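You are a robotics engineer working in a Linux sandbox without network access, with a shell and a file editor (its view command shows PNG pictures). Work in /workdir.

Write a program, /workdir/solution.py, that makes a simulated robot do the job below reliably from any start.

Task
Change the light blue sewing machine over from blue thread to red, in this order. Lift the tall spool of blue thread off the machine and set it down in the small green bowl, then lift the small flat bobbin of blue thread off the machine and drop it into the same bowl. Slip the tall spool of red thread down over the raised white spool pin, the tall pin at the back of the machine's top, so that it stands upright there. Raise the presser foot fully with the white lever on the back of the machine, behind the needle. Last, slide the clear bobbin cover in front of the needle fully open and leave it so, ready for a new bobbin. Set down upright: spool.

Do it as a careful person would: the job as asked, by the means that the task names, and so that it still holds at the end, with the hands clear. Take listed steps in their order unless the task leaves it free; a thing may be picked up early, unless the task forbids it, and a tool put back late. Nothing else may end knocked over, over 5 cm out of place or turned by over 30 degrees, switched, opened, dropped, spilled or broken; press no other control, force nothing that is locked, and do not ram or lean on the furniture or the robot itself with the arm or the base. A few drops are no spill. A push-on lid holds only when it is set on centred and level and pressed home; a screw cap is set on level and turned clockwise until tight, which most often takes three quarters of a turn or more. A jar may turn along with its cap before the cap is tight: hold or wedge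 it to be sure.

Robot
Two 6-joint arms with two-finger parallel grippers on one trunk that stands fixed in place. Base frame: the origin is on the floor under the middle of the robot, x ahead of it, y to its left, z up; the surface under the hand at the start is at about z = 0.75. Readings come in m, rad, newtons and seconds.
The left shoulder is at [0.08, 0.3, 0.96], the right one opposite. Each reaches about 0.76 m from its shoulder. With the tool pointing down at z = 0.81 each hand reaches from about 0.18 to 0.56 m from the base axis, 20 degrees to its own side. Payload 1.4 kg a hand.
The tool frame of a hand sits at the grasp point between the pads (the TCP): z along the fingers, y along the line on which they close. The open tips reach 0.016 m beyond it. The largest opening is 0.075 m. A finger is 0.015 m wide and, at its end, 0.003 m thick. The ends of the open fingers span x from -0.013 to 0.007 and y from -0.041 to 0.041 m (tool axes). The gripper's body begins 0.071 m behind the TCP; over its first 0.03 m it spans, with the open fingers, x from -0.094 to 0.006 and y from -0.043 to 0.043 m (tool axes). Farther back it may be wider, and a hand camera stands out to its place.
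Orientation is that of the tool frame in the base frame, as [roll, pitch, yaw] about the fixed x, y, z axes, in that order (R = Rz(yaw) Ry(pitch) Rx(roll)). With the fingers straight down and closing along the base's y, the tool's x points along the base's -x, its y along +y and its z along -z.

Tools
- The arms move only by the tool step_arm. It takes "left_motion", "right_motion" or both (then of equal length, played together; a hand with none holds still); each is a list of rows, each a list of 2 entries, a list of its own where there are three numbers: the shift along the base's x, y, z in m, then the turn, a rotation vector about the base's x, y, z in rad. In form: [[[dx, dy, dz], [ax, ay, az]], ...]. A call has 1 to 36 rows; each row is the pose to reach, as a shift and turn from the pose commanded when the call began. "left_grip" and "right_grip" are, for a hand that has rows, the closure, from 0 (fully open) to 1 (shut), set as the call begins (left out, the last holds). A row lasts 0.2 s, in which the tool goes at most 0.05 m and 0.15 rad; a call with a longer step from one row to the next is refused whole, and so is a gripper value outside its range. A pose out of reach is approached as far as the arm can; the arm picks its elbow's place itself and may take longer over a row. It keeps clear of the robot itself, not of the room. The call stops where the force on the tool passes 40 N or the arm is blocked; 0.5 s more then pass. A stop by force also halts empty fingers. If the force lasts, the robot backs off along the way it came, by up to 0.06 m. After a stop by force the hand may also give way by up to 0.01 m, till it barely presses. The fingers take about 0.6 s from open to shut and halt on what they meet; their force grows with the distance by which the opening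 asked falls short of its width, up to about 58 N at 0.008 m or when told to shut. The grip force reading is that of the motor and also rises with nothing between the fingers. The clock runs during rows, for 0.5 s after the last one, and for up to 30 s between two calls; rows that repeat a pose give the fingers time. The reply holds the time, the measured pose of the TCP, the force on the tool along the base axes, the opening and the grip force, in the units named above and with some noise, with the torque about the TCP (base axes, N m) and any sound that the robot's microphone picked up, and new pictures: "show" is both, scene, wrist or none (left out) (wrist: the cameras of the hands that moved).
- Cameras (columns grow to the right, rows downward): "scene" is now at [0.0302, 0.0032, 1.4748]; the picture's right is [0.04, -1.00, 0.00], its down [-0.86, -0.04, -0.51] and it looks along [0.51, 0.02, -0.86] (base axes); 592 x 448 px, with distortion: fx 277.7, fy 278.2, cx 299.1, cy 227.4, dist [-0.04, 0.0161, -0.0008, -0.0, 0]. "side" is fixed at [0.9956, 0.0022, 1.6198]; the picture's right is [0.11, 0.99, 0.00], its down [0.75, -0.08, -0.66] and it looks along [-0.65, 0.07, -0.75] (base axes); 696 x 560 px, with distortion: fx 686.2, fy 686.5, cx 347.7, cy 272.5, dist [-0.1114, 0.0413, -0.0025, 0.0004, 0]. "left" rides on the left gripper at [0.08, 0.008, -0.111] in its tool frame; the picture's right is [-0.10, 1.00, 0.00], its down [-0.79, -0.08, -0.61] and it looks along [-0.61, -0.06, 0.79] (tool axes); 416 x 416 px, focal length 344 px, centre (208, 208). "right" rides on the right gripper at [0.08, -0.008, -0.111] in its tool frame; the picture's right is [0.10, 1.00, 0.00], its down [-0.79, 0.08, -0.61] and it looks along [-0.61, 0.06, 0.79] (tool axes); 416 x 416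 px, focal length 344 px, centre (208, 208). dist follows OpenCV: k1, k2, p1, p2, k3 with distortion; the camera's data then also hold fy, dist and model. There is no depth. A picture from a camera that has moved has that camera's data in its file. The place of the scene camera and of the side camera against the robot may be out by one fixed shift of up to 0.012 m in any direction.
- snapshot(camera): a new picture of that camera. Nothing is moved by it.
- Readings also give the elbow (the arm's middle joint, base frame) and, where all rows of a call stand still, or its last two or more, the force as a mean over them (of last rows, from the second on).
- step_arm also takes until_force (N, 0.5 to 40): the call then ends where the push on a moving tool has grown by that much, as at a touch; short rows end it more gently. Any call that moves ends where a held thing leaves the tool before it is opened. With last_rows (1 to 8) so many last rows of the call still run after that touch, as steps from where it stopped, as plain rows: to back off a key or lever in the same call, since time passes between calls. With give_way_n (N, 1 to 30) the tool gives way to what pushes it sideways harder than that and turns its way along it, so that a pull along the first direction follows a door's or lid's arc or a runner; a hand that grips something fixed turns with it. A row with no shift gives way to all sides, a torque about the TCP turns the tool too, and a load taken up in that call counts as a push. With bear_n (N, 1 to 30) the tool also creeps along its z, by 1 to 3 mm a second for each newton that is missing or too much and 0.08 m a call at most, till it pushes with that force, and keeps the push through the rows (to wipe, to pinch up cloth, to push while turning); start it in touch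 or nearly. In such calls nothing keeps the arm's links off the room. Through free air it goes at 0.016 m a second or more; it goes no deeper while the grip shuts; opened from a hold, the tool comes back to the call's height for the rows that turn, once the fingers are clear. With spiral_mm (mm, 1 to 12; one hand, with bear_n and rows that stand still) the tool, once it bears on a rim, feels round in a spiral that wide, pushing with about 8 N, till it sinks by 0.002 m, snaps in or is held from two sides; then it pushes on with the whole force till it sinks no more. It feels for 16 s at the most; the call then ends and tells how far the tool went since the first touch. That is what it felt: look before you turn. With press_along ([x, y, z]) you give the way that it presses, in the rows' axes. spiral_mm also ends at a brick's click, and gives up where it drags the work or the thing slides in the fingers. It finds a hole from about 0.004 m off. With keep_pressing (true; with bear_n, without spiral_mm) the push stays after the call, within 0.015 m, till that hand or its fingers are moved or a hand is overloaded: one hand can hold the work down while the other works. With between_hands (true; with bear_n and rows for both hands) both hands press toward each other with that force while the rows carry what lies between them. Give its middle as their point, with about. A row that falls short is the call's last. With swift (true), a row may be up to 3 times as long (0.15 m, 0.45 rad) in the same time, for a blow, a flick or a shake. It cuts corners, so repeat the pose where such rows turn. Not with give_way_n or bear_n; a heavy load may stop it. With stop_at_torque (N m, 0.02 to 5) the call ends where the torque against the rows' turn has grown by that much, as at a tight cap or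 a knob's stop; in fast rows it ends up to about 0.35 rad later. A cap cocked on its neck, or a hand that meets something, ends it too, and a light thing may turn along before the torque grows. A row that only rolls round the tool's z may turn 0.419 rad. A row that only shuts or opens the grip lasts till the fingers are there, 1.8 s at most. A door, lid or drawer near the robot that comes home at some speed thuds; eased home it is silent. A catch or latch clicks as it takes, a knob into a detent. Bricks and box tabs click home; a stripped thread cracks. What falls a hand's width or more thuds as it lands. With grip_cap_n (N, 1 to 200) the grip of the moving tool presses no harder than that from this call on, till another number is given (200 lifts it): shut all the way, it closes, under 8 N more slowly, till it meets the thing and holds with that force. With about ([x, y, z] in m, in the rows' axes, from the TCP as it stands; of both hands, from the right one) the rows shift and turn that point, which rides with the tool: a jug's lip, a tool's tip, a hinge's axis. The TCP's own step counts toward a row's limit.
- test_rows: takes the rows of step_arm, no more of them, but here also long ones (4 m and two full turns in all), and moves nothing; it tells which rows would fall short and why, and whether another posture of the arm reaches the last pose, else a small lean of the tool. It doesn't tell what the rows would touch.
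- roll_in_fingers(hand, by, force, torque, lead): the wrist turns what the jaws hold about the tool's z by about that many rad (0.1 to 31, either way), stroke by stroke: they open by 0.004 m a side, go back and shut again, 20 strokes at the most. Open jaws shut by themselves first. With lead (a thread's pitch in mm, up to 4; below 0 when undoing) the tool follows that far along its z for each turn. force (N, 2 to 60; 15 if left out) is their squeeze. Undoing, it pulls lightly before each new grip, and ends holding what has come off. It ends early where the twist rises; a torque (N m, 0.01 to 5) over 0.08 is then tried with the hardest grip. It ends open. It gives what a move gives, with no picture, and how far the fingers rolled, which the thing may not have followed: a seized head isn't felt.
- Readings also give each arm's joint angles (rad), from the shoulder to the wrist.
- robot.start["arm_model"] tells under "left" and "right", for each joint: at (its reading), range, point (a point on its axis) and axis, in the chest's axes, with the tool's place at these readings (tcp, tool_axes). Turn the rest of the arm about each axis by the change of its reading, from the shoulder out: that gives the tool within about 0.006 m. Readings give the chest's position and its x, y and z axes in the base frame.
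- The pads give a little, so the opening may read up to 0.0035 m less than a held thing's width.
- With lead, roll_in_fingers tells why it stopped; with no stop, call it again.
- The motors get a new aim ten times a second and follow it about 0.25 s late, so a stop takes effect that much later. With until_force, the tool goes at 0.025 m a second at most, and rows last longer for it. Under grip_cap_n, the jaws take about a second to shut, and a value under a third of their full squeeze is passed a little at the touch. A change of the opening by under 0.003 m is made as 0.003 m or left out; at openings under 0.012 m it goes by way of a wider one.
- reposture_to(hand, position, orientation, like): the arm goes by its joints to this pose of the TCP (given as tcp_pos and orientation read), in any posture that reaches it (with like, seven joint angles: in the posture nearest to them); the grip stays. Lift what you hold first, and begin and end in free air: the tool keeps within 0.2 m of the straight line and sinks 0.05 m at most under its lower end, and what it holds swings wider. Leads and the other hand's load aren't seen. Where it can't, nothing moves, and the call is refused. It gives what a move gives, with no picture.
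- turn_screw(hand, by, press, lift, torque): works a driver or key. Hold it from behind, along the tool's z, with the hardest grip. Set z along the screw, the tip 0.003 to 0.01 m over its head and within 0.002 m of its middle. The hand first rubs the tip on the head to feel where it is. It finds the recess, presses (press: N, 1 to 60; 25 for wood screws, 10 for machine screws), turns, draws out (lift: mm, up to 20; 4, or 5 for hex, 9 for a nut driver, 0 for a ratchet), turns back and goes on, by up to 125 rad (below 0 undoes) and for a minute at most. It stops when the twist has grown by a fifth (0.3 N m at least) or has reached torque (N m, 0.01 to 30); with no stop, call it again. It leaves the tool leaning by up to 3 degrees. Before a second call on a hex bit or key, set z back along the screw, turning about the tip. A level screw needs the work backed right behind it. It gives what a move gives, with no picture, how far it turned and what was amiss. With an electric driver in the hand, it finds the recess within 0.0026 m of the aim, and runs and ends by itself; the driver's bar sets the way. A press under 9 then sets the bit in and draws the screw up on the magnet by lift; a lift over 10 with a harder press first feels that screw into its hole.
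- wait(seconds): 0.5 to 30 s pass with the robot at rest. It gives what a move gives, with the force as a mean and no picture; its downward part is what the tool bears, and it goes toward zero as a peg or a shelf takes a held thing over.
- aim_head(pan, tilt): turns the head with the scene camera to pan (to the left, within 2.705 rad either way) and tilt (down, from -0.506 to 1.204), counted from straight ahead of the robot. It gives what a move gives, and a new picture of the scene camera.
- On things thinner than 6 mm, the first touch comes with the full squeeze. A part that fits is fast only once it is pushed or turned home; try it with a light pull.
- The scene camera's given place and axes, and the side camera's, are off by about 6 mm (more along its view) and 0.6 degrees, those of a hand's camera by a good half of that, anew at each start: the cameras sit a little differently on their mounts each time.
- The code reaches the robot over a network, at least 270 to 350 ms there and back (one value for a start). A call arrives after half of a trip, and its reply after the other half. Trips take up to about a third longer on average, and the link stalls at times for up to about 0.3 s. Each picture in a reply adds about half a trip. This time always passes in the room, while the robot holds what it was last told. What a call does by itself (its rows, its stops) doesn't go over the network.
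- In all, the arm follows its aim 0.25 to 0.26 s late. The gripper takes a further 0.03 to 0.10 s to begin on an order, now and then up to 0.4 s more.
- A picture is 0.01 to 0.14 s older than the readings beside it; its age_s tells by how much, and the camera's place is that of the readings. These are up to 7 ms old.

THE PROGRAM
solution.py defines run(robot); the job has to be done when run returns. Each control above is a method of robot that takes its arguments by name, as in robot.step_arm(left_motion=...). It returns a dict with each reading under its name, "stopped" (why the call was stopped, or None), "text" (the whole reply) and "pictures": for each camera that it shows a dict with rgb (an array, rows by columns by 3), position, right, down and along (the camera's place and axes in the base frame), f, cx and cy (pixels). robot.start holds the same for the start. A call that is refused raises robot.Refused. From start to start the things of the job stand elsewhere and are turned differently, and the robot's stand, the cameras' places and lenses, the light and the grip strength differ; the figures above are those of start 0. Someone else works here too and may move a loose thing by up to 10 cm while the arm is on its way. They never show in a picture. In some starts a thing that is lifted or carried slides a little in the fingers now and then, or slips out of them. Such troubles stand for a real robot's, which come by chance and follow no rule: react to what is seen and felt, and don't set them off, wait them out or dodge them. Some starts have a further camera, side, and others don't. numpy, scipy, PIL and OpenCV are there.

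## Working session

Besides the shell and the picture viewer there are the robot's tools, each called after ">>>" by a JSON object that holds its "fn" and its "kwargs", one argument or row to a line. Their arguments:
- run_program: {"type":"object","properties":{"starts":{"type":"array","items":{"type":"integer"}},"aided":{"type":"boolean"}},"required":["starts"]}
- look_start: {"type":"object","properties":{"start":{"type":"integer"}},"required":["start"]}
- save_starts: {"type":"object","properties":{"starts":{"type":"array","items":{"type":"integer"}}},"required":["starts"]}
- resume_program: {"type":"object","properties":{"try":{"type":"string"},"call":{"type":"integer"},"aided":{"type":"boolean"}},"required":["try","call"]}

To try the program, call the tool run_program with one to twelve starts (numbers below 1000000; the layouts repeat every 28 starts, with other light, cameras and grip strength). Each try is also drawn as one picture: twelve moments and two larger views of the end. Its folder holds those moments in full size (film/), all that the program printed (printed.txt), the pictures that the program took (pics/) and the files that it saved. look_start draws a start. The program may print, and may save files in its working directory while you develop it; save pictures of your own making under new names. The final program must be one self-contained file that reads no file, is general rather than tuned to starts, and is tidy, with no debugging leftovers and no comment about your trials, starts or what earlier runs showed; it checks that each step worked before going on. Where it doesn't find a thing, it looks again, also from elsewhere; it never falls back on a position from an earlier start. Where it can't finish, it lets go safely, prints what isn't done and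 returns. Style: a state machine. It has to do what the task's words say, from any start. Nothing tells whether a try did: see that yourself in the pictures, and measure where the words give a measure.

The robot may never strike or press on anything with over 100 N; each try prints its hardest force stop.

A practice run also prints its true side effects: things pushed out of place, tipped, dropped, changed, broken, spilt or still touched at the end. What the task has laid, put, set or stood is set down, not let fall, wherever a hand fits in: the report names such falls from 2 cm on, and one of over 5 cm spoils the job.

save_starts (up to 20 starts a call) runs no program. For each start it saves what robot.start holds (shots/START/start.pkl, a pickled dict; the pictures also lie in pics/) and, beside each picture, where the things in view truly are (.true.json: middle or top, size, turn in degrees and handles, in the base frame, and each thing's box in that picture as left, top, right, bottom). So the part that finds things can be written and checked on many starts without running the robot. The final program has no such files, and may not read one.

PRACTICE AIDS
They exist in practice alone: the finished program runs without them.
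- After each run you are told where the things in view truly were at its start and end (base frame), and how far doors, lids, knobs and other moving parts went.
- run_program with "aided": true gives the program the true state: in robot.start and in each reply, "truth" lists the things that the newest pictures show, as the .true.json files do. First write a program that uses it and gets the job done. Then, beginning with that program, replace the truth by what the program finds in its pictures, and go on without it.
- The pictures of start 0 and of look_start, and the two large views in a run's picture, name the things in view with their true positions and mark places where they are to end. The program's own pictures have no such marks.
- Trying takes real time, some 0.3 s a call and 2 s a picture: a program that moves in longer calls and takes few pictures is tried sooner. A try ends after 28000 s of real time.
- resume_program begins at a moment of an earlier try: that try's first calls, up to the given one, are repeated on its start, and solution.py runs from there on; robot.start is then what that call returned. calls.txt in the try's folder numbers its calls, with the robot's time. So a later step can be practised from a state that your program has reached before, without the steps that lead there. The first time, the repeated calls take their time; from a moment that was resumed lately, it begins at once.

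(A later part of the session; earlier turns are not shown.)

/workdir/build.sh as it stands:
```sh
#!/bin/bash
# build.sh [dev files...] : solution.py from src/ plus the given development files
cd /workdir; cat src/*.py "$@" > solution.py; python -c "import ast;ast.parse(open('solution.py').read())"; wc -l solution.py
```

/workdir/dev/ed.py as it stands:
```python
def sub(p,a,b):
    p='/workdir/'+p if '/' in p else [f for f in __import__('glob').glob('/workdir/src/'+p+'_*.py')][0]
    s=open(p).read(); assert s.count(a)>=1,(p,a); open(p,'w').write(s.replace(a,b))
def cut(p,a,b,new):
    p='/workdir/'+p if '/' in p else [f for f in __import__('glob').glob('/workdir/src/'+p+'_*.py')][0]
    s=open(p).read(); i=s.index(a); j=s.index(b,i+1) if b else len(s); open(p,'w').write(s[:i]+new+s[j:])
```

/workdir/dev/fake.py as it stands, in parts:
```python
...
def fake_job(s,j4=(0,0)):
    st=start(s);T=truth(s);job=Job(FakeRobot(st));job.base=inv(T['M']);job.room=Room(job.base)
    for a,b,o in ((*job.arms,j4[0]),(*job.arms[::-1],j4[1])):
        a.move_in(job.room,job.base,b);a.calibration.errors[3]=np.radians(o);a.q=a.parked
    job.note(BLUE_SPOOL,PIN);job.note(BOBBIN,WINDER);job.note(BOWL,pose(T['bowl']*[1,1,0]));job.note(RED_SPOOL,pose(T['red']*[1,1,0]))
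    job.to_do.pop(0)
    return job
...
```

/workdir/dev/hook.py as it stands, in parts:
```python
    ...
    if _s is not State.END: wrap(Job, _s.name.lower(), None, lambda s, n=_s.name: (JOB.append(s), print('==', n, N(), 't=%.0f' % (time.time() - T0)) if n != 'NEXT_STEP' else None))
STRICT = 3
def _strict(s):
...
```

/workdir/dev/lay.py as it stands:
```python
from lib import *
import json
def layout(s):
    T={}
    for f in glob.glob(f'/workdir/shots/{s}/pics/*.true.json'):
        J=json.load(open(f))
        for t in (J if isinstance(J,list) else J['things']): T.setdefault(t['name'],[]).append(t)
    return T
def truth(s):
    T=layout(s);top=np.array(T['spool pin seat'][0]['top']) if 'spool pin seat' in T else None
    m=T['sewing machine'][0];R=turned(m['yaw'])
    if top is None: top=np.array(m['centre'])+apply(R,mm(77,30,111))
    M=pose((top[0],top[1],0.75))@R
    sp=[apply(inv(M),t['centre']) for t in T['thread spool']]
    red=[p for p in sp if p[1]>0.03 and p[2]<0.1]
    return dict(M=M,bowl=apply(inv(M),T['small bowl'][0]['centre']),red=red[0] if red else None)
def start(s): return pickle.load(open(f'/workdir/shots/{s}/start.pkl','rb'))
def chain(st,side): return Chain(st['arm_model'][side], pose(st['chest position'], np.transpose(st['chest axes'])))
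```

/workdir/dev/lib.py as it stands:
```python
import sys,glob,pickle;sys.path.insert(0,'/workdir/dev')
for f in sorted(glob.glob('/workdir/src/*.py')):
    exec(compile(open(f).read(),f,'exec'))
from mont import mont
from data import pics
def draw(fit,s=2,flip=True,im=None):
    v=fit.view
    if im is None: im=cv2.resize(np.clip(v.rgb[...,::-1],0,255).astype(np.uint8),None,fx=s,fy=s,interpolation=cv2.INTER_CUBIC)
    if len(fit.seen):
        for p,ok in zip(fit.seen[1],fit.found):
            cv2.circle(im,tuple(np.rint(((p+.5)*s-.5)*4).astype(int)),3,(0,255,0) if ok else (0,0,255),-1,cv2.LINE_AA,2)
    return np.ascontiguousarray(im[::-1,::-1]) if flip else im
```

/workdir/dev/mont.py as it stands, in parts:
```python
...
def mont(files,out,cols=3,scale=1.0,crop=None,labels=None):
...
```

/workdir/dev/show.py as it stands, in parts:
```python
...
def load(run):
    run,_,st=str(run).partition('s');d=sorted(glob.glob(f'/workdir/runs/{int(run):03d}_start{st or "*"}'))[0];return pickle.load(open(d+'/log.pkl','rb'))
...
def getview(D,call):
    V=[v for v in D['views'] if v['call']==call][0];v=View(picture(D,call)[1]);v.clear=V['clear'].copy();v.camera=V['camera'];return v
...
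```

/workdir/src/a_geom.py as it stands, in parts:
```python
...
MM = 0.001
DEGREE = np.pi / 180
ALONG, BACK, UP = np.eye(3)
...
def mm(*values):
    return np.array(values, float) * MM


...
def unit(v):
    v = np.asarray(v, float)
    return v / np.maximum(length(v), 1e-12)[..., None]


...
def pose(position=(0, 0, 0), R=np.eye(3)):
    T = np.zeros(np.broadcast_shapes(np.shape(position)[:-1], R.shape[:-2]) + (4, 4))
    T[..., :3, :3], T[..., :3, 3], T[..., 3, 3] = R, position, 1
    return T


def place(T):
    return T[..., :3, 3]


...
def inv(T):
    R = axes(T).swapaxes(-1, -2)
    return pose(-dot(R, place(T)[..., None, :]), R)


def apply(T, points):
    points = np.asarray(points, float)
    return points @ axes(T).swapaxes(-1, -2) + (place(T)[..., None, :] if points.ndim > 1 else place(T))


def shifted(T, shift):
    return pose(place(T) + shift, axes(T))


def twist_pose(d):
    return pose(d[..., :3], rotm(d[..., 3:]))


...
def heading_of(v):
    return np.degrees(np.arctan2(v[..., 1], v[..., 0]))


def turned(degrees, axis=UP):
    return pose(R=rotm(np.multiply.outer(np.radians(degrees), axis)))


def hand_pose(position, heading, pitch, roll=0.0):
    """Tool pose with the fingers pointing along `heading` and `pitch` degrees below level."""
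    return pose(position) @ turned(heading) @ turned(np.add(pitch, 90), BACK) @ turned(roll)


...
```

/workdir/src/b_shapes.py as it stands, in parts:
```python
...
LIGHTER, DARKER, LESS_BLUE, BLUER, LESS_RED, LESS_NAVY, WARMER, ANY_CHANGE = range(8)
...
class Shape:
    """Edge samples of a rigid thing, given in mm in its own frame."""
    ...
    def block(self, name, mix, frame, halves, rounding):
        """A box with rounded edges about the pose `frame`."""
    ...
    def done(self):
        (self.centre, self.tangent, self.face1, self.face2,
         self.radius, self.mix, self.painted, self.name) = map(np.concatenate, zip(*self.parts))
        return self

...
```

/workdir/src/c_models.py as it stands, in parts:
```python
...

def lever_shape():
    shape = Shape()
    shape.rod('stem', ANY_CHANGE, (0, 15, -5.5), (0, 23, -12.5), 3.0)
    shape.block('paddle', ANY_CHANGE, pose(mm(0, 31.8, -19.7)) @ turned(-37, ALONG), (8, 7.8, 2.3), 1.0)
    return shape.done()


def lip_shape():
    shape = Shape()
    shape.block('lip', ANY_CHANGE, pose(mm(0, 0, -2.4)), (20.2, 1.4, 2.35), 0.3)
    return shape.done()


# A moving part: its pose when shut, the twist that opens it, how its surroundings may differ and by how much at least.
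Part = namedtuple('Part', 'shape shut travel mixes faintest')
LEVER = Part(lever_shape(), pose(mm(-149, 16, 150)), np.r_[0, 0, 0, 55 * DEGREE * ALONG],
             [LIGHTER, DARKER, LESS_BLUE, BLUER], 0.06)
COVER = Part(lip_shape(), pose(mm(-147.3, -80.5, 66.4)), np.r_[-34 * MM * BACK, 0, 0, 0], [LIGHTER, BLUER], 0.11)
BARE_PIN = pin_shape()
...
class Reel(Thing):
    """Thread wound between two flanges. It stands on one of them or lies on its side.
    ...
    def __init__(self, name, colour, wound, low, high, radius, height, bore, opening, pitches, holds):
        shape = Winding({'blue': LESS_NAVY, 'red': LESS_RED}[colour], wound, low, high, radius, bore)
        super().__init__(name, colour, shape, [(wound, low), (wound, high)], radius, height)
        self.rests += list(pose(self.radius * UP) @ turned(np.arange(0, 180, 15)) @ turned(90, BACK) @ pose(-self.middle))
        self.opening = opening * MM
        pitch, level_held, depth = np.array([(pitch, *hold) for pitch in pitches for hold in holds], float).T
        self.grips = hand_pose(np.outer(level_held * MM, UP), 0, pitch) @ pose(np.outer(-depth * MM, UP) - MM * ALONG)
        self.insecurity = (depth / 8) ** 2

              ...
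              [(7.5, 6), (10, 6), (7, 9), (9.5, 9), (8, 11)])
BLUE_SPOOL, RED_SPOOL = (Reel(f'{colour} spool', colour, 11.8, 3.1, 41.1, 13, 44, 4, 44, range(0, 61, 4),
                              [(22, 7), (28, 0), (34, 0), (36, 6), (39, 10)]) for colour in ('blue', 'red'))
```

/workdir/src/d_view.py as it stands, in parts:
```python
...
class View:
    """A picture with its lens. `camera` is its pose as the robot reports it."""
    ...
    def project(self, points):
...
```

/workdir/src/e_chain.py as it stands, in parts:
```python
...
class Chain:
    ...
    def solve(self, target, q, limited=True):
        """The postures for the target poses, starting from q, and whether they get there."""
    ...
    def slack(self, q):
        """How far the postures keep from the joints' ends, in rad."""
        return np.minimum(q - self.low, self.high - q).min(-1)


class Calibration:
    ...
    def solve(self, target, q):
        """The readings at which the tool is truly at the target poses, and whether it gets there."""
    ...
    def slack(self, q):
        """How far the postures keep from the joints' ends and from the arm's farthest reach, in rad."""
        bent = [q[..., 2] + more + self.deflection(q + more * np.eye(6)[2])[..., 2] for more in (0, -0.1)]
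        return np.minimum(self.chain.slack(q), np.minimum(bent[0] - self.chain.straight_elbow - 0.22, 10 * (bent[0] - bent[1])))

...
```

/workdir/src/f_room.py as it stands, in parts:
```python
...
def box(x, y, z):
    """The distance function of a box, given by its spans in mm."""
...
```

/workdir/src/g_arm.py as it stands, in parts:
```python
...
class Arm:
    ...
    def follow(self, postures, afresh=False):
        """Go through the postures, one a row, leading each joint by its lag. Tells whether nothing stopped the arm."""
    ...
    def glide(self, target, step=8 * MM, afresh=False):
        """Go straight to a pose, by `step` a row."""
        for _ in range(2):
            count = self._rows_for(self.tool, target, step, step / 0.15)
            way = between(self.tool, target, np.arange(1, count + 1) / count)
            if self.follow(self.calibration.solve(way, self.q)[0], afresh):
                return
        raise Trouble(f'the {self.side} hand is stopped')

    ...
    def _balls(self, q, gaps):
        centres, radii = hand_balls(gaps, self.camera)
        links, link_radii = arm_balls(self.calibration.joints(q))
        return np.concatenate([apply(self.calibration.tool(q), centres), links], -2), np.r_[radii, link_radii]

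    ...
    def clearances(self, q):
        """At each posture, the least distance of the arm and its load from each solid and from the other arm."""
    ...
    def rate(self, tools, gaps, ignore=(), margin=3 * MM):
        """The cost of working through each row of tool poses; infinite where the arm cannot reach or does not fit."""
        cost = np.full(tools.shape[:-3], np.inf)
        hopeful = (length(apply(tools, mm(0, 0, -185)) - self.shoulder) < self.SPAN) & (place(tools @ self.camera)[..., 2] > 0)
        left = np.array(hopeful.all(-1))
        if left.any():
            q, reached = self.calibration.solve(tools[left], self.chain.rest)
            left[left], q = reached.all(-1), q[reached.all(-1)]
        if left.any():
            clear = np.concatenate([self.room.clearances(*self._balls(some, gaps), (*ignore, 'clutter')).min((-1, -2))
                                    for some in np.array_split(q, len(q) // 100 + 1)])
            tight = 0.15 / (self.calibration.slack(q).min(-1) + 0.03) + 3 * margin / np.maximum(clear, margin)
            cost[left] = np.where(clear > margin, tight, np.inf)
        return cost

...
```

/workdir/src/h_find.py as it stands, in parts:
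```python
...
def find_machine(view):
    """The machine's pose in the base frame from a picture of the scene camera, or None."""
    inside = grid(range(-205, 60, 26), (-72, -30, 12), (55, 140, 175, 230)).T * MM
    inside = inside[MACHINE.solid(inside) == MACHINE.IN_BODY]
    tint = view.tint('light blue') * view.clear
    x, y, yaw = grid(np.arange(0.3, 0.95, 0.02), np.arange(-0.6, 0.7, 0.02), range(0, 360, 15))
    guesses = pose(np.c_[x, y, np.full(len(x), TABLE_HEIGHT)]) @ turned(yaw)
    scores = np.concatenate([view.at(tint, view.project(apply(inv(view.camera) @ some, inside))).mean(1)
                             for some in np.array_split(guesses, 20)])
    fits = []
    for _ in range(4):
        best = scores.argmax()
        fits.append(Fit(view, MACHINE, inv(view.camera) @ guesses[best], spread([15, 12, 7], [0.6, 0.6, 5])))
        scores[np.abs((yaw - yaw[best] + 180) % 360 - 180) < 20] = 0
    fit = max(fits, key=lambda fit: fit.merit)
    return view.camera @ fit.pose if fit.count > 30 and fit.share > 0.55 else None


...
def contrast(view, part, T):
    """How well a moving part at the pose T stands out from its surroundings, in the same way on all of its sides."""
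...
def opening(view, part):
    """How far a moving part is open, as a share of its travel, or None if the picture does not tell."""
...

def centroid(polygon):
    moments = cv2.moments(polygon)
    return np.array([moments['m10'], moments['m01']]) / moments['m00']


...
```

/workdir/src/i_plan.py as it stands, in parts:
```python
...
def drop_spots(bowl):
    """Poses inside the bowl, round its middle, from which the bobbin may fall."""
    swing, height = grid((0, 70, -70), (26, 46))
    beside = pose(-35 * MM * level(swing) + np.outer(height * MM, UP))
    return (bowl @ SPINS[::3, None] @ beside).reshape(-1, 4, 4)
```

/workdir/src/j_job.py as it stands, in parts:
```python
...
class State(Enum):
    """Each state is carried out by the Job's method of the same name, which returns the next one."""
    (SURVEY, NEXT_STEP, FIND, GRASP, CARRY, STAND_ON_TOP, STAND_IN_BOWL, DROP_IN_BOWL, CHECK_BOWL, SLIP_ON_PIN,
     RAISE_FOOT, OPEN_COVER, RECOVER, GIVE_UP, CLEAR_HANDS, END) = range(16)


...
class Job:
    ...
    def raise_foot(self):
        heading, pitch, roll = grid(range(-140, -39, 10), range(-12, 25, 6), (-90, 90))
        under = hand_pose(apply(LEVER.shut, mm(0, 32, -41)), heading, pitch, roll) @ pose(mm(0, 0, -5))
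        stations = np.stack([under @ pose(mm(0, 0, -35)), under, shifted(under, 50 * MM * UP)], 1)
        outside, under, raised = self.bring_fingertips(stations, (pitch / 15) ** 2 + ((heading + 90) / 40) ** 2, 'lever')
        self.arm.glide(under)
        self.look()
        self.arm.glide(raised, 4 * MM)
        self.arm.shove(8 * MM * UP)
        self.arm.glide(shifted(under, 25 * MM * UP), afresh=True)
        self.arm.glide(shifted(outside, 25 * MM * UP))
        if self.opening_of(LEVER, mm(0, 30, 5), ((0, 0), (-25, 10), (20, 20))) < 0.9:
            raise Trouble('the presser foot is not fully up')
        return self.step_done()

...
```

View /tmp/m.png

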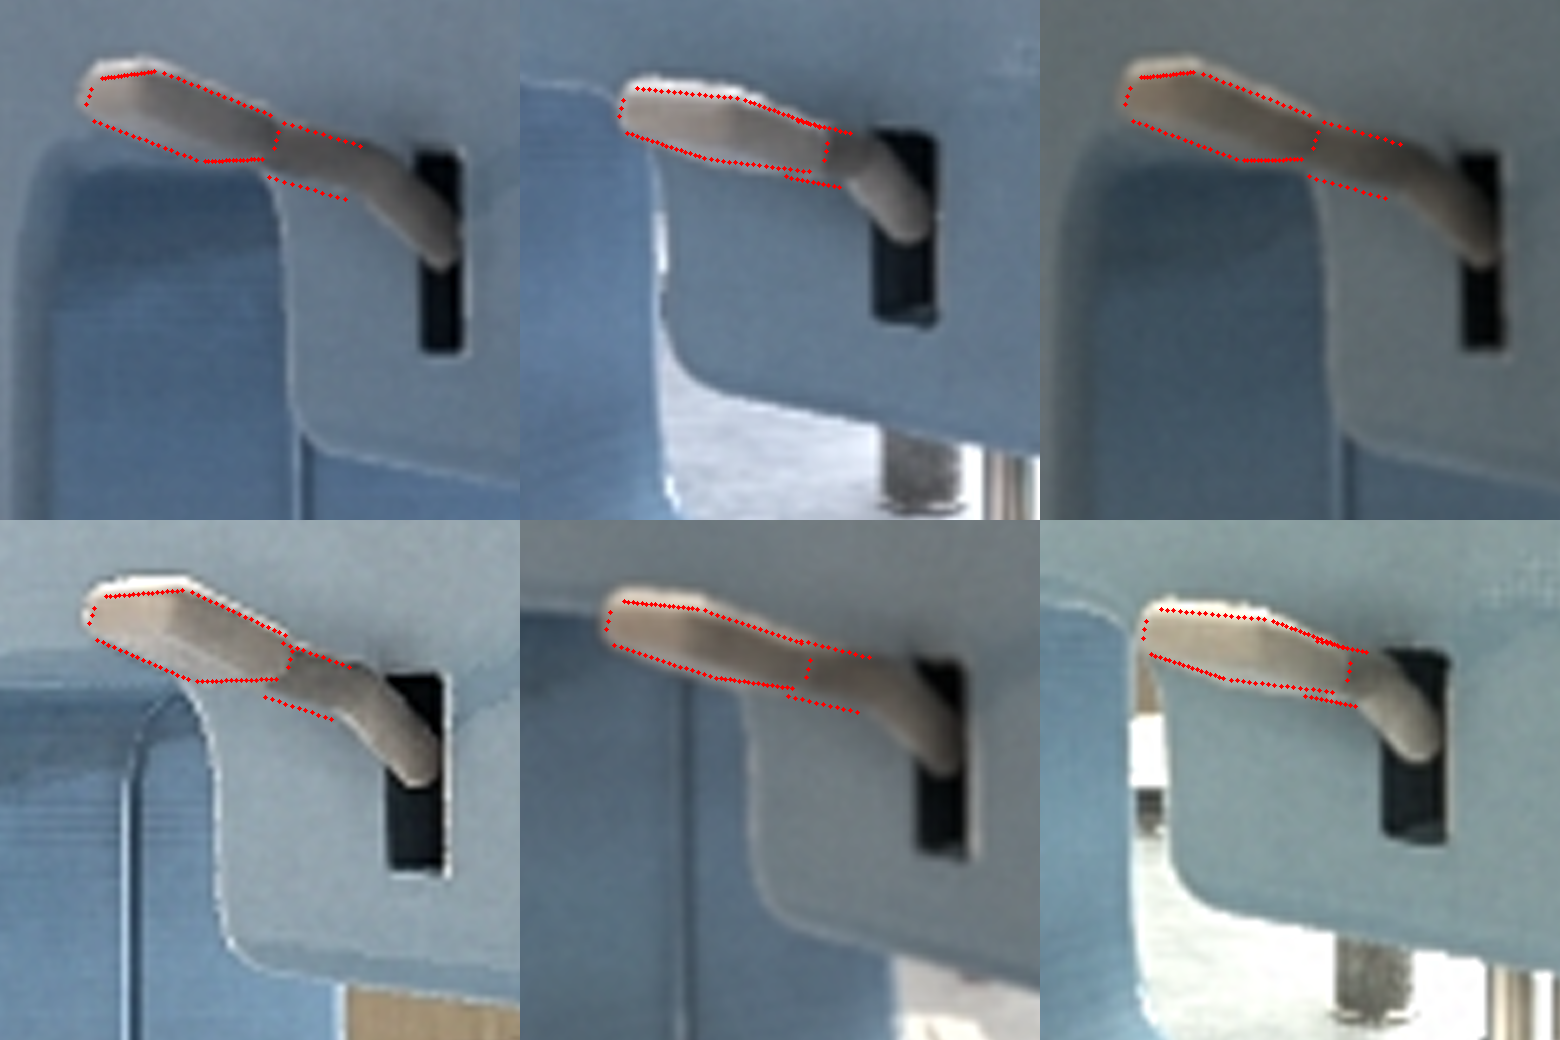

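```bash
cd /workdir/dev; cat > /tmp/t.py <<'E'
from ed import *
cut('c','def lever_shape','def lip_shape','''def lever_shape():
    """The lever's paddle, without the end that joins the stem."""
    shape = Shape()
    shape.block('paddle', ANY_CHANGE, pose(mm(0, 32.2, -19.3)) @ turned(-37, ALONG), (8.3, 8.2, 2.6), 1.0)
    shape.parts = [part for part in shape.parts if part[0][:, 1].max() > 32 * MM]
    return shape.done()


''')
sub('c','''np.r_[0, 0, 0, 55 * DEGREE * ALONG],
             [LIGHTER, DARKER, LESS_BLUE, BLUER], 0.06)''','''np.r_[0, 0, 0, 55 * DEGREE * ALONG], [BLUER], 0.11)''')
E
python < /tmp/t.py; cat > /tmp/t.py <<'E'
from show import *
import re
np.set_printoptions(linewidth=200, suppress=True, precision=0)
for d in sorted(glob.glob('/workdir/runs/02[34]_*')):
    run=re.sub(r'.*/0(\d+)_start','\\1s',d);L=open(d+'/out.txt').read().split('\n');on=False;calls=[]
    for i,l in enumerate(L):
        if l.startswith('=='): on='RAISE_FOOT' in l
        if on and 'opening' in l: calls.append(int(re.search(r'#(\d+)',L[i-1]).group(1)))
    if not calls: continue
    D=load(run)
    for c in calls:
        v=getview(D,c);sc=np.array([contrast(v,LEVER,LEVER.shut@twist_pose(s*LEVER.travel)) for s in np.linspace(0,1.1,34)])*100
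        print(run,c,opening(v,LEVER),sc[:25].max().round(),sc[25:])
E
python < /tmp/t.py
```

```text
23s1 201 0.9666666666666667 3.0 [-13.  -8.   1.  13.  20.  20.  20.  15.   4.]
23s21 156 0.9666666666666667 3.0 [-10.  -6.   1.  14.  20.  20.  20.  16.   5.]
23s26 197 0.9666666666666667 4.0 [-12.  -7.   1.  12.  20.  20.  20.  15.   6.]
23s38 184 0.9666666666666667 6.0 [-11.  -7.   1.  13.  20.  20.  20.  16.   6.]
23s4 146 0.9666666666666667 1.0 [-13. -10.  -1.  14.  20.  20.  20.  18.   4.]
24s12 193 0.9666666666666667 4.0 [-12.  -6.   1.  12.  20.  20.  20.  16.   6.]
24s12 196 1.0 4.0 [-3. -6.  1. 12. 19. 20. 20. 12.  2.]
24s14 224 0.9666666666666667 -0.0 [-14.  -9.   1.  14.  20.  20.  20.  18.   7.]
24s14 227 0.9666666666666667 3.0 [-13. -12.   3.  17.  20.  20.  20.  15.   3.]
24s17 151 0.9666666666666667 2.0 [-12.  -6.   2.  13.  20.  20.  20.  16.   6.]
24s17 154 1.0 5.0 [-4. -6.  2. 12. 19. 20. 20. 13.  3.]
24s19 213 0.9666666666666667 -2.0 [-11.  -6.   1.  11.  20.  20.  20.  16.   6.]
24s19 227 0.9666666666666667 -1.0 [-11.  -4.   3.  13.  20.  20.  20.  13.   5.]
24s19 241 0.9666666666666667 -1.0 [-11.  -6.   3.  14.  20.  20.  20.  14.   5.]
24s19 244 0.9666666666666667 2.0 [-12. -10.   1.  16.  20.  20.  20.  14.   3.]
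24s3 159 0.9666666666666667 5.0 [-9. -6.  0. 13. 20. 20. 20. 15.  4.]
24s7 200 1.0 5.0 [-11.  -6.   1.  12.  20.  20.  20.  17.   7.]
24s7 203 1.0 5.0 [-4. -6.  1. 12. 19. 20. 20. 16.  4.]
24s9 188 0.9666666666666667 5.0 [-11.  -6.   1.  13.  20.  20.  20.  15.   6.]
```

```bash
cd /workdir/dev; cat > /tmp/t.py <<'E'
from ed import *
cut('h','''    best = scores.argmax()
    rival''','''def centroid''','''    share = shares[scores > scores.max() - 0.005].mean()
    rival = scores[np.abs(shares - share) > 0.15].max()
    return share if scores.max() > max(0.11, 1.5 * rival) else None


''')
sub('c',", [BLUER], 0.11)",", [BLUER])")
sub('c',"[LIGHTER, BLUER], 0.11)","[LIGHTER, BLUER])")
sub('c',"'shape shut travel mixes faintest'","'shape shut travel mixes'")
sub('c',"the twist that opens it, how its surroundings may differ and by how much at least.","the twist that opens it, and how its surroundings may differ from it.")
sub('j',"((0, 0), (-25, 10), (20, 20))) < 0.9:","((0, 0), (-25, 10), (20, 20))) < 0.94:")
E
python < /tmp/t.py; grep -n "no place" -B24 -A22 ../runs/024_start7/out.txt | cut -c1-170
```

```text
72-  #81 glide miss [ 0.9 -0.8  1.5 -0.5 -0.4  0.2] q3 2.10
73-== FIND #81 t=338
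74-  #85 r look 112 0.91 ok moved [-0.7 -0.5 -0.1 -0.  -0.1  0. ] at [-403.6 -229.3  128.2] h25 p68
75-    recognise blue spool 49 0.96 [-331.7 -177.4    9.9] guess [-330.3 -182.6    9.6] 
76-Done: stand the blue spool in the bowl.
77-== FIND #85 t=351
78-  #88 r look 159 0.95 ok moved [ 0.3 -0.5 -0.   0.  -0.  -0.1] at [-123.6  -95.9  319.5] h23 p47
79-    recognise blue bobbin 22 1.00 [ 18.6 -23.1 240. ] guess [ 19.2 -23.1 240. ] 
80-== GRASP #88 t=359
81-  #91 gap 33.9
82-  #92 r look 96 0.93 ok moved [-0.6 -0.2 -0.2  0.   0.3 -0. ] at [-18.2 -54.6 271.8] h40 p18
83-    recognise blue bobbin 36 0.97 [ 18.6 -23.6 239.8] guess [ 19.2 -23.1 240. ] 
84-  #93 glide miss [ 0.7  0.5  3.1  0.2  0.  -0. ] q3 0.91
85-  #94 r look 90 0.80 ok moved [0.1 0.5 0.3 0.  0.1 0.1] at [ 13.  -27.8 256.5] h40 p18
86-    recognise blue bobbin 0 0.00 None guess [ 18.6 -23.6 239.8] 
87-  #95 glide miss [ 0.3  0.6  0.9 -0.1 -0.2  0.2] q3 0.93
88-  #96 r look 88 0.76 ok moved [ 0.2  0.1 -0.1 -0.   0.  -0. ] at [ 12.8 -28.3 253.9] h40 p18
89-    recognise blue bobbin 0 0.00 None guess [ 18.6 -23.6 239.8] 
90-  #97 gap 19.2
91-  #98 glide miss [ 1.   0.9 -6.5 -0.1  0.3  0.1] q3 0.81
92-== CARRY #98 t=388
93-  #99 r look 63 0.64 ok moved [ 0.3 -0.   1.5  0.5 -0.  -0. ] at [ 14.4 -28.7 276.3] h40 p18
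94-    hold True 25 1.00 [-0.1 -0.8 -0.3 -0.2 -0.1 -0.4]
95-== STAND_ON_TOP #99 t=390
96:STAND_ON_TOP: there is no place to stand the blue bobbin
97-== RECOVER #99 t=399
98-  #100 glide miss [ 2.7  2.1 -3.9 -0.3  0.1  0.2] q3 0.34
99-  #104 r look 51 0.75 ok moved [-0.3 -0.4 -0.3 -0.   0.   0. ] at [-395.7 -220.9  162.8] h26 p57
100-    recognise bowl 82 0.88 [-330.6 -182.4    0.6] guess [-329.9 -182.9    2.6] 
101-== CARRY #104 t=448
102-  #105 r look 53 0.74 ok moved [-0.1 -0.2 -0.1  0.   0.   0. ] at [-395.8 -221.1  162.7] h26 p57
103-    hold True 24 1.00 [-0.5 -0.1  0.1 -0.  -1.4  0. ]
104-== DROP_IN_BOWL #105 t=450
105-  #108 r look 214 0.73 ok moved [ 0.8  1.7  1.2  0.  -0.2  0.1] at [-303.7 -211.6  124.2] h60 p19
106-    hold True 26 1.00 [-0.4  0.  -0.   0.  -0.6 -0. ]
107-    recognise bowl 30 1.00 [-329.9 -182.7    0.9] guess [-330.6 -182.4    0.6] 
108-  #109 glide miss [-2.   1.2 -1.2  0.2  0.5  0.2] q3 2.79
109-  #110 gap 33.9
110-  #111 glide miss [ 4.7  0.5  4.9 -0.2 -0.7  0.1] q3 2.77
111-== CHECK_BOWL #111 t=472
112-  #114 gap 74.5
113-  #115 r look 49 0.98 ok moved [ 0.   0.5  0.4  0.1 -0.   0.1] at [-378.4 -211.9  149.1] h26 p86
114-    recognise blue spool 35 0.92 [-330.4 -176.9   10. ] guess [-331.7 -177.4    9.9] 
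115-    blue in bowl 127
116-Done: drop the blue bobbin into the bowl.
117-== FIND #115 t=484
118-  #120 r look 57 0.50 BAD moved [0. 0. 0. 0. 0. 0.] at [-252.9   84.7  173.7] h3 p54
```

```bash
cd /workdir/dev; cat > /tmp/t.py <<'E'
from fake import *
for j4 in (0,-4):
  job=fake_job(20,(j4,j4));arm=job.arms[0];foot=job.places[RED_SPOOL]
  w=unit((place(foot)-arm.shoulder)*[1,1,0]);h=heading_of(w)
  job.room.solids={'table':job.room.solids['table']}
  for hold in ((39,10),(40,12),(41,13),(42,14),(43,15),(44,16),(42,17),(44,19)):
    P=np.arange(16,32,1)
    g=Reel('x','red', 11.8, 3.1, 41.1, 13, 44, 4, 44,P,[hold]).grips
    d=np.arange(-40,41,1)
    tools=pose(place(foot)+np.outer(d*MM,w))[:,None,None]@turned(h+np.array([0]))[:,None]@g
    c=arm.rate(tools[...,None,:,:],[.044],(),2.5*MM)[:,0]
    ok=np.isfinite(c)
    print(j4,hold,{int(p):int(d[np.flatnonzero(o)[-1]]) for p,o in zip(P,ok.T) if o.any()})
E
python < /tmp/t.py
```

```text
0 (39, 10) {27: 6, 28: 3, 29: 0, 30: -2, 31: -5}
0 (40, 12) {27: 7, 28: 5, 29: 2, 30: -1, 31: -4}
0 (41, 13) {26: 11, 27: 8, 28: 6, 29: 3, 30: 0, 31: -3}
0 (42, 14) {26: 12, 27: 9, 28: 7, 29: 4, 30: 1, 31: -2}
0 (43, 15) {25: 15, 26: 13, 27: 10, 28: 8, 29: 5, 30: 2, 31: -1}
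0 (44, 16) {25: 16, 26: 14, 27: 11, 28: 8, 29: 6, 30: 3, 31: 0}
0 (42, 17) {25: 17, 26: 15, 27: 12, 28: 9, 29: 7, 30: 4, 31: 1}
0 (44, 19) {24: 22, 25: 19, 26: 16, 27: 14, 28: 11, 29: 8, 30: 5, 31: 2}
-4 (39, 10) {27: -16, 28: -19, 29: -21, 30: -24, 31: -27}
-4 (40, 12) {27: -14, 28: -17, 29: -19, 30: -22, 31: -25}
-4 (41, 13) {26: -11, 27: -13, 28: -16, 29: -18, 30: -21, 31: -24}
-4 (42, 14) {26: -10, 27: -12, 28: -15, 29: -18, 30: -20, 31: -23}
-4 (43, 15) {25: -6, 26: -9, 27: -11, 28: -14, 29: -17, 30: -19, 31: -22}
-4 (44, 16) {25: -5, 26: -8, 27: -10, 28: -13, 29: -16, 30: -19, 31: -22}
-4 (42, 17) {25: -5, 26: -7, 27: -10, 28: -12, 29: -15, 30: -18, 31: -21}
-4 (44, 19) {24: 0, 25: -3, 26: -5, 27: -8, 28: -10, 29: -13, 30: -16, 31: -19}
```

```bash
cd /workdir/dev; cat > /tmp/t.py <<'E'
from fake import *
for j4 in (0,-4):
  job=fake_job(20,(j4,j4));arm=job.arms[0];foot=job.places[RED_SPOOL]
  w=unit((place(foot)-arm.shoulder)*[1,1,0]);h=heading_of(w)
  job.room.solids={'table':job.room.solids['table']}
  for hold in ((34,10),(38,11)):
   for roll in (-90,-60,-45,-30,-20,0,20,30,45,60):
    P=np.arange(-10,32,1)
    g=pose([0,0,hold[0]*MM])@turned(roll,ALONG)@hand_pose((0,0,0),0,0)@pose([0,0,0])
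    g=hand_pose((0,0,hold[0]*MM),0,P,roll)@pose(mm(-1,0,-hold[1]))
    d=np.arange(-40,71,1)
    tools=pose(place(foot)+np.outer(d*MM,w))[:,None,None]@turned(h+np.array([0]))[:,None]@g
    c=arm.rate(tools[...,None,:,:],[.044],(),4*MM)[:,0]
    ok=np.isfinite(c)
    r={int(p):int(d[np.flatnonzero(o)[-1]]) for p,o in zip(P,ok.T) if o.any()}
    print(j4,hold,roll,list(r.items())[:1],max(r.items(),key=lambda x:x[1]) if r else None)
E
python < /tmp/t.py
```

```text
0 (34, 10) -90 [(11, 30)] (12, 31)
0 (34, 10) -60 [(17, 28)] (17, 28)
0 (34, 10) -45 [(23, 18)] (23, 18)
0 (34, 10) -30 [(28, 5)] (28, 5)
0 (34, 10) -20 [(29, 1)] (29, 1)
0 (34, 10) 0 [(29, 0)] (29, 0)
0 (34, 10) 20 [(28, 4)] (28, 4)
0 (34, 10) 30 [(26, 10)] (26, 10)
0 (34, 10) 45 [(20, 24)] (20, 24)
0 (34, 10) 60 [(12, 32)] (12, 32)
0 (38, 11) -90 [(9, 32)] (12, 33)
0 (38, 11) -60 [(15, 31)] (15, 31)
0 (38, 11) -45 [(22, 21)] (22, 21)
0 (38, 11) -30 [(26, 11)] (26, 11)
0 (38, 11) -20 [(27, 7)] (27, 7)
0 (38, 11) 0 [(28, 4)] (28, 4)
0 (38, 11) 20 [(26, 10)] (26, 10)
0 (38, 11) 30 [(24, 16)] (24, 16)
0 (38, 11) 45 [(19, 27)] (19, 27)
0 (38, 11) 60 [(10, 35)] (10, 35)
-4 (34, 10) -90 [(11, 6)] (12, 7)
-4 (34, 10) -60 [(17, 4)] (17, 4)
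-4 (34, 10) -45 [(23, -5)] (23, -5)
-4 (34, 10) -30 [(28, -17)] (28, -17)
-4 (34, 10) -20 [(29, -21)] (29, -21)
-4 (34, 10) 0 [(29, -21)] (29, -21)
-4 (34, 10) 20 [(28, -17)] (28, -17)
-4 (34, 10) 30 [(26, -11)] (26, -11)
-4 (34, 10) 45 [(20, 2)] (20, 2)
-4 (34, 10) 60 [(12, 10)] (12, 10)
-4 (38, 11) -90 [(9, 8)] (12, 9)
-4 (38, 11) -60 [(15, 8)] (15, 8)
-4 (38, 11) -45 [(22, -2)] (22, -2)
-4 (38, 11) -30 [(26, -11)] (26, -11)
-4 (38, 11) -20 [(27, -15)] (27, -15)
-4 (38, 11) 0 [(28, -18)] (28, -18)
-4 (38, 11) 20 [(26, -11)] (26, -11)
-4 (38, 11) 30 [(24, -6)] (24, -6)
-4 (38, 11) 45 [(19, 5)] (19, 5)
-4 (38, 11) 60 [(10, 13)] (10, 13)
```

```bash
cd /workdir/dev; cat lay.py | head -30; cat > /tmp/t.py <<'E'
from lay import *
ims=[]
for s in (20,19,4):
    st=start(s);T=truth(s)
    for cam in ('scene','side'):
        if cam not in st['pictures']: ims.append(np.zeros((448,592,3),np.uint8));continue
        v=View(st['pictures'][cam]);im=v.rgb[...,::-1].astype(np.uint8).copy()
        for y in (160,200):
            P=apply(inv(v.camera)@T['M'],np.c_[np.linspace(-400,400,17),np.full(17,y),np.zeros(17)]*MM)
            for p in v.project(P): cv2.circle(im,tuple(np.rint(p).astype(int)),1,(0,0,255) if y==160 else (255,0,0),-1)
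        ims.append(cv2.resize(im,(592,448)))
mont(ims[::2]+ims[1::2],'/tmp/m.png',3,1)
E
python < /tmp/t.py
```

```text
from lib import *
import json
def layout(s):
    T={}
    for f in glob.glob(f'/workdir/shots/{s}/pics/*.true.json'):
        J=json.load(open(f))
        for t in (J if isinstance(J,list) else J['things']): T.setdefault(t['name'],[]).append(t)
    return T
def truth(s):
    T=layout(s);top=np.array(T['spool pin seat'][0]['top']) if 'spool pin seat' in T else None
    m=T['sewing machine'][0];R=turned(m['yaw'])
    if top is None: top=np.array(m['centre'])+apply(R,mm(77,30,111))
    M=pose((top[0],top[1],0.75))@R
    sp=[apply(inv(M),t['centre']) for t in T['thread spool']]
    red=[p for p in sp if p[1]>0.03 and p[2]<0.1]
    return dict(M=M,bowl=apply(inv(M),T['small bowl'][0]['centre']),red=red[0] if red else None)
def start(s): return pickle.load(open(f'/workdir/shots/{s}/start.pkl','rb'))
def chain(st,side): return Chain(st['arm_model'][side], pose(st['chest position'], np.transpose(st['chest axes'])))
```

View /tmp/m.png

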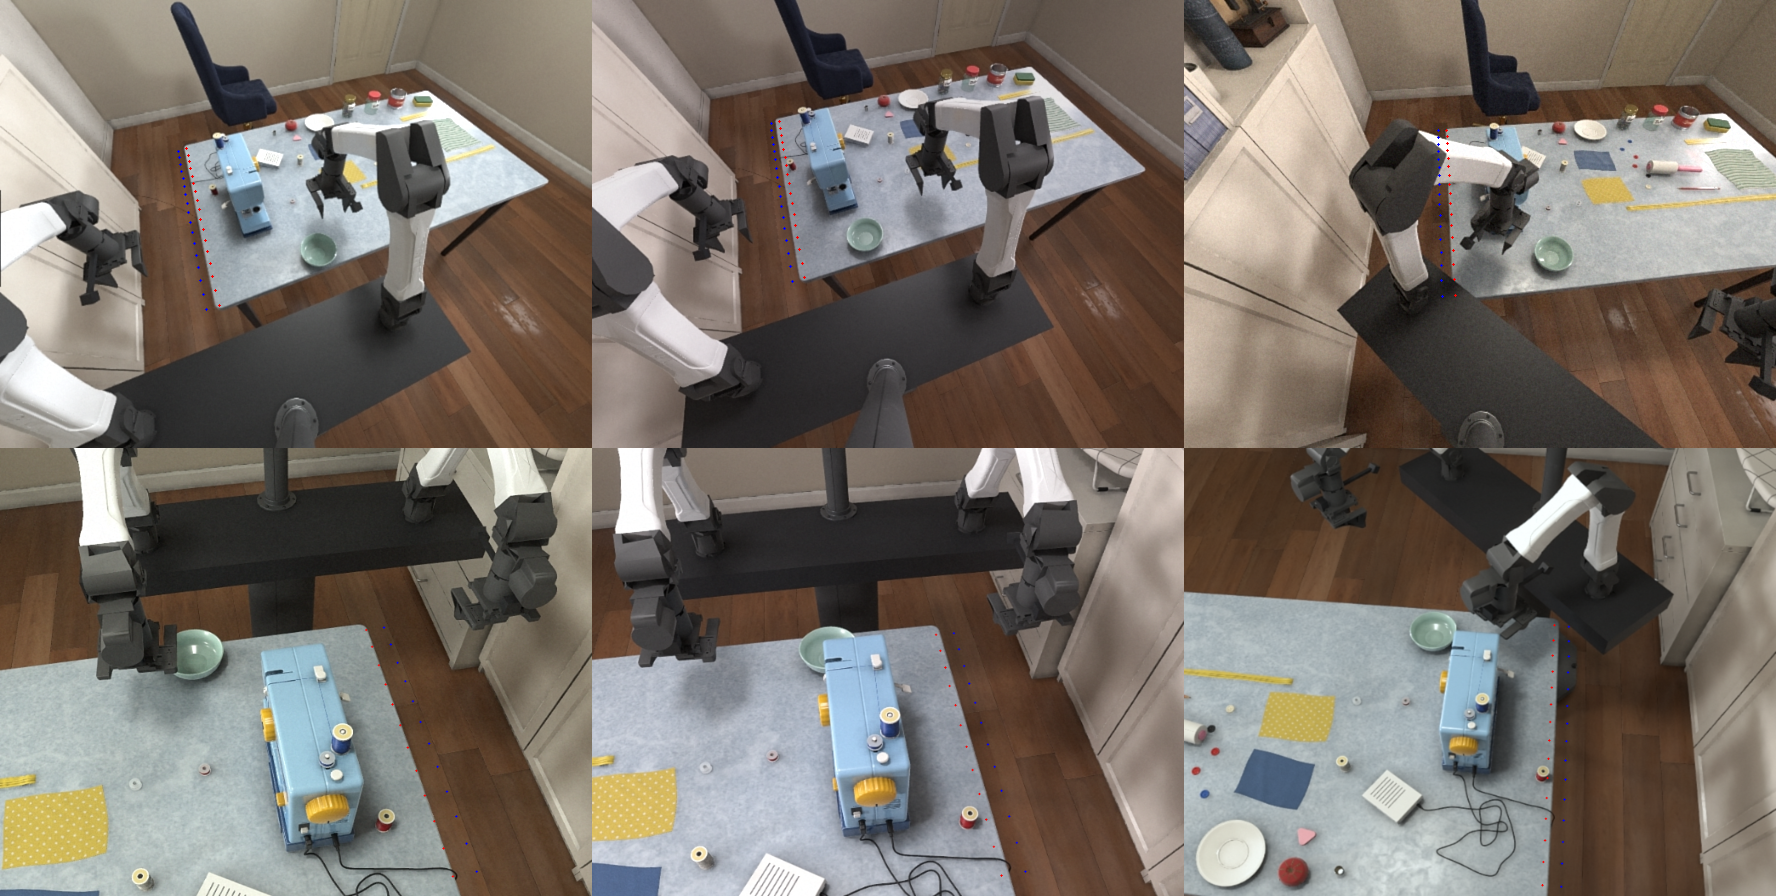

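```bash
cd /workdir/dev; cat > /tmp/t.py <<'E'
from fake import *
for s in (19,20,27,23,14,3,11,16,9):
  row=[]
  for j4 in (0,-4):
   for edge in (900,174):
    job=fake_job(s,(j4,j4));arm=job.arms[0];foot=job.places[RED_SPOOL]
    w=unit((place(foot)-arm.shoulder)*[1,1,0]);h=heading_of(w)
    job.room.solids={'table':box((-900,900),(-900,edge),(-40,0))}
    P=np.arange(0,32,2);H=np.arange(-40,6,5)
    g=Reel('x','red', 11.8, 3.1, 41.1, 13, 44, 4, 44,P,[(41,13)]).grips
    d=np.arange(-30,71,3)
    best=None
    for dd in d[::-1]:
        # move the robot instead of the spool
        arm.calibration.base=shifted(job.base,-dd*MM*w)
        tools=foot@turned(h+H)[:,None]@g
        q,ok=arm.calibration.solve(tools,arm.chain.rest)
        if ok.any():
            c=job.room.clearances(*arm._balls(q[ok],[.044])).min(-1)>2.5*MM
            if c.any():
                i,j=np.argwhere(ok)[c][0];best='%3d h%d p%d'%(dd,H[i],P[j]);break
    row.append(best)
  print(s,place(foot)[:2]*1e3,row)
E
python < /tmp/t.py
```

```text
19 [ 62. 120.] [' 15 h-5 p26', ' 39 h-15 p0', ' -6 h0 p26', ' 15 h-15 p2']
20 [41. 79.] ['  9 h-5 p26', '  9 h-5 p26', '-12 h-5 p26', '-12 h-5 p26']
27 [53. 71.] [' 18 h0 p24', ' 18 h0 p24', ' -6 h-5 p24', ' -6 h-5 p24']
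23 [ 35. 117.] [' 27 h-5 p26', ' 51 h-15 p0', '  6 h-5 p26', ' 27 h-15 p2']
14 [ 39. 126.] [' 39 h-5 p26', ' 63 h-15 p0', ' 18 h0 p26', ' 39 h-15 p4']
3 [24. 54.] [' 39 h-5 p26', ' 39 h-5 p26', ' 21 h0 p26', ' 21 h0 p26']
11 [ 67. 147.] [' 39 h-5 p26', ' 69 h-5 p0', ' 18 h0 p26', ' 45 h-5 p0']
16 [ 60. 138.] [' 42 h-5 p26', ' 69 h-10 p0', ' 21 h0 p26', ' 48 h-5 p0']
9 [41. 51.] [' 45 h-5 p26', ' 45 h-5 p26', ' 24 h-5 p26', ' 24 h-5 p26']
```

```bash
cd /workdir/dev; cat > /tmp/t.py <<'E'
from ed import *
cut('c','''BLUE_SPOOL, RED_SPOOL = ''',None,'''BLUE_SPOOL, RED_SPOOL = (Reel(f'{colour} spool', colour, 11.8, 3.1, 41.1, 13, 44, 4, 44,
                              [*range(0, 24, 4), 24, 25, 26, 27, 28, 30, *range(33, 62, 4)],
                              [(22, 7), (28, 0), (34, 0), (36, 6), (39, 10), (42, 14)]) for colour in ('blue', 'red'))

''')
sub('c','self.insecurity = (depth / 8) ** 2','self.insecurity = (depth / 8) ** 2 + np.maximum(depth - 11, 0)')
sub('g','tight = 0.15 / (self.calibration.slack(q).min(-1) + 0.03) + 3 * margin / np.maximum(clear, margin)',
 'tight = 0.15 / (self.calibration.slack(q).min(-1) + 0.02) + 2.5 / np.maximum(clear / margin - 0.6, 0.4)')
sub('g','''            if self.follow(self.calibration.solve(way, self.q)[0], afresh):
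                return
''','''            postures = self.calibration.solve(way, self.q)[0]
            postures = postures[self.calibration.slack(postures) > -0.08]
            if not len(postures) or self.follow(postures, afresh):
                return
''')
sub('g','"""Go straight to a pose, by `step` a row."""','"""Go straight to a pose, by `step` a row, as far as the arm reaches."""')
sub('i','(26, 46))','(26, 46, 62))')
E
python < /tmp/t.py; sed -i 's/grip%5/grip%len(set(reel.insecurity.round(3)) ) /' fake.py; sed -i 's/grip%len(set(reel.insecurity.round(3)) ) /grip%(5 if reel is BOBBIN else 6)/' fake.py; python fake.py 20,7 -2; cd ..; sed -i 's/^STRICT = 3/STRICT = 7/' dev/hook.py; ./build.sh dev/hook.py
```

```text
20 -2.0 L via4 3.7(inf) h-30 p-0 g2 26s | R via4 9.5(inf) h40 p6 g3 12s | L via4 12.7(inf) h-20 p26 g5 19s
7 -2.0 L via2 3.1(10.1) h-30 p12 g2 29s | R direct 5.9(5.9) h40 p18 g1 2s | L via2 3.2(inf) h-10 p37 g2 22s
1967 solution.py
```

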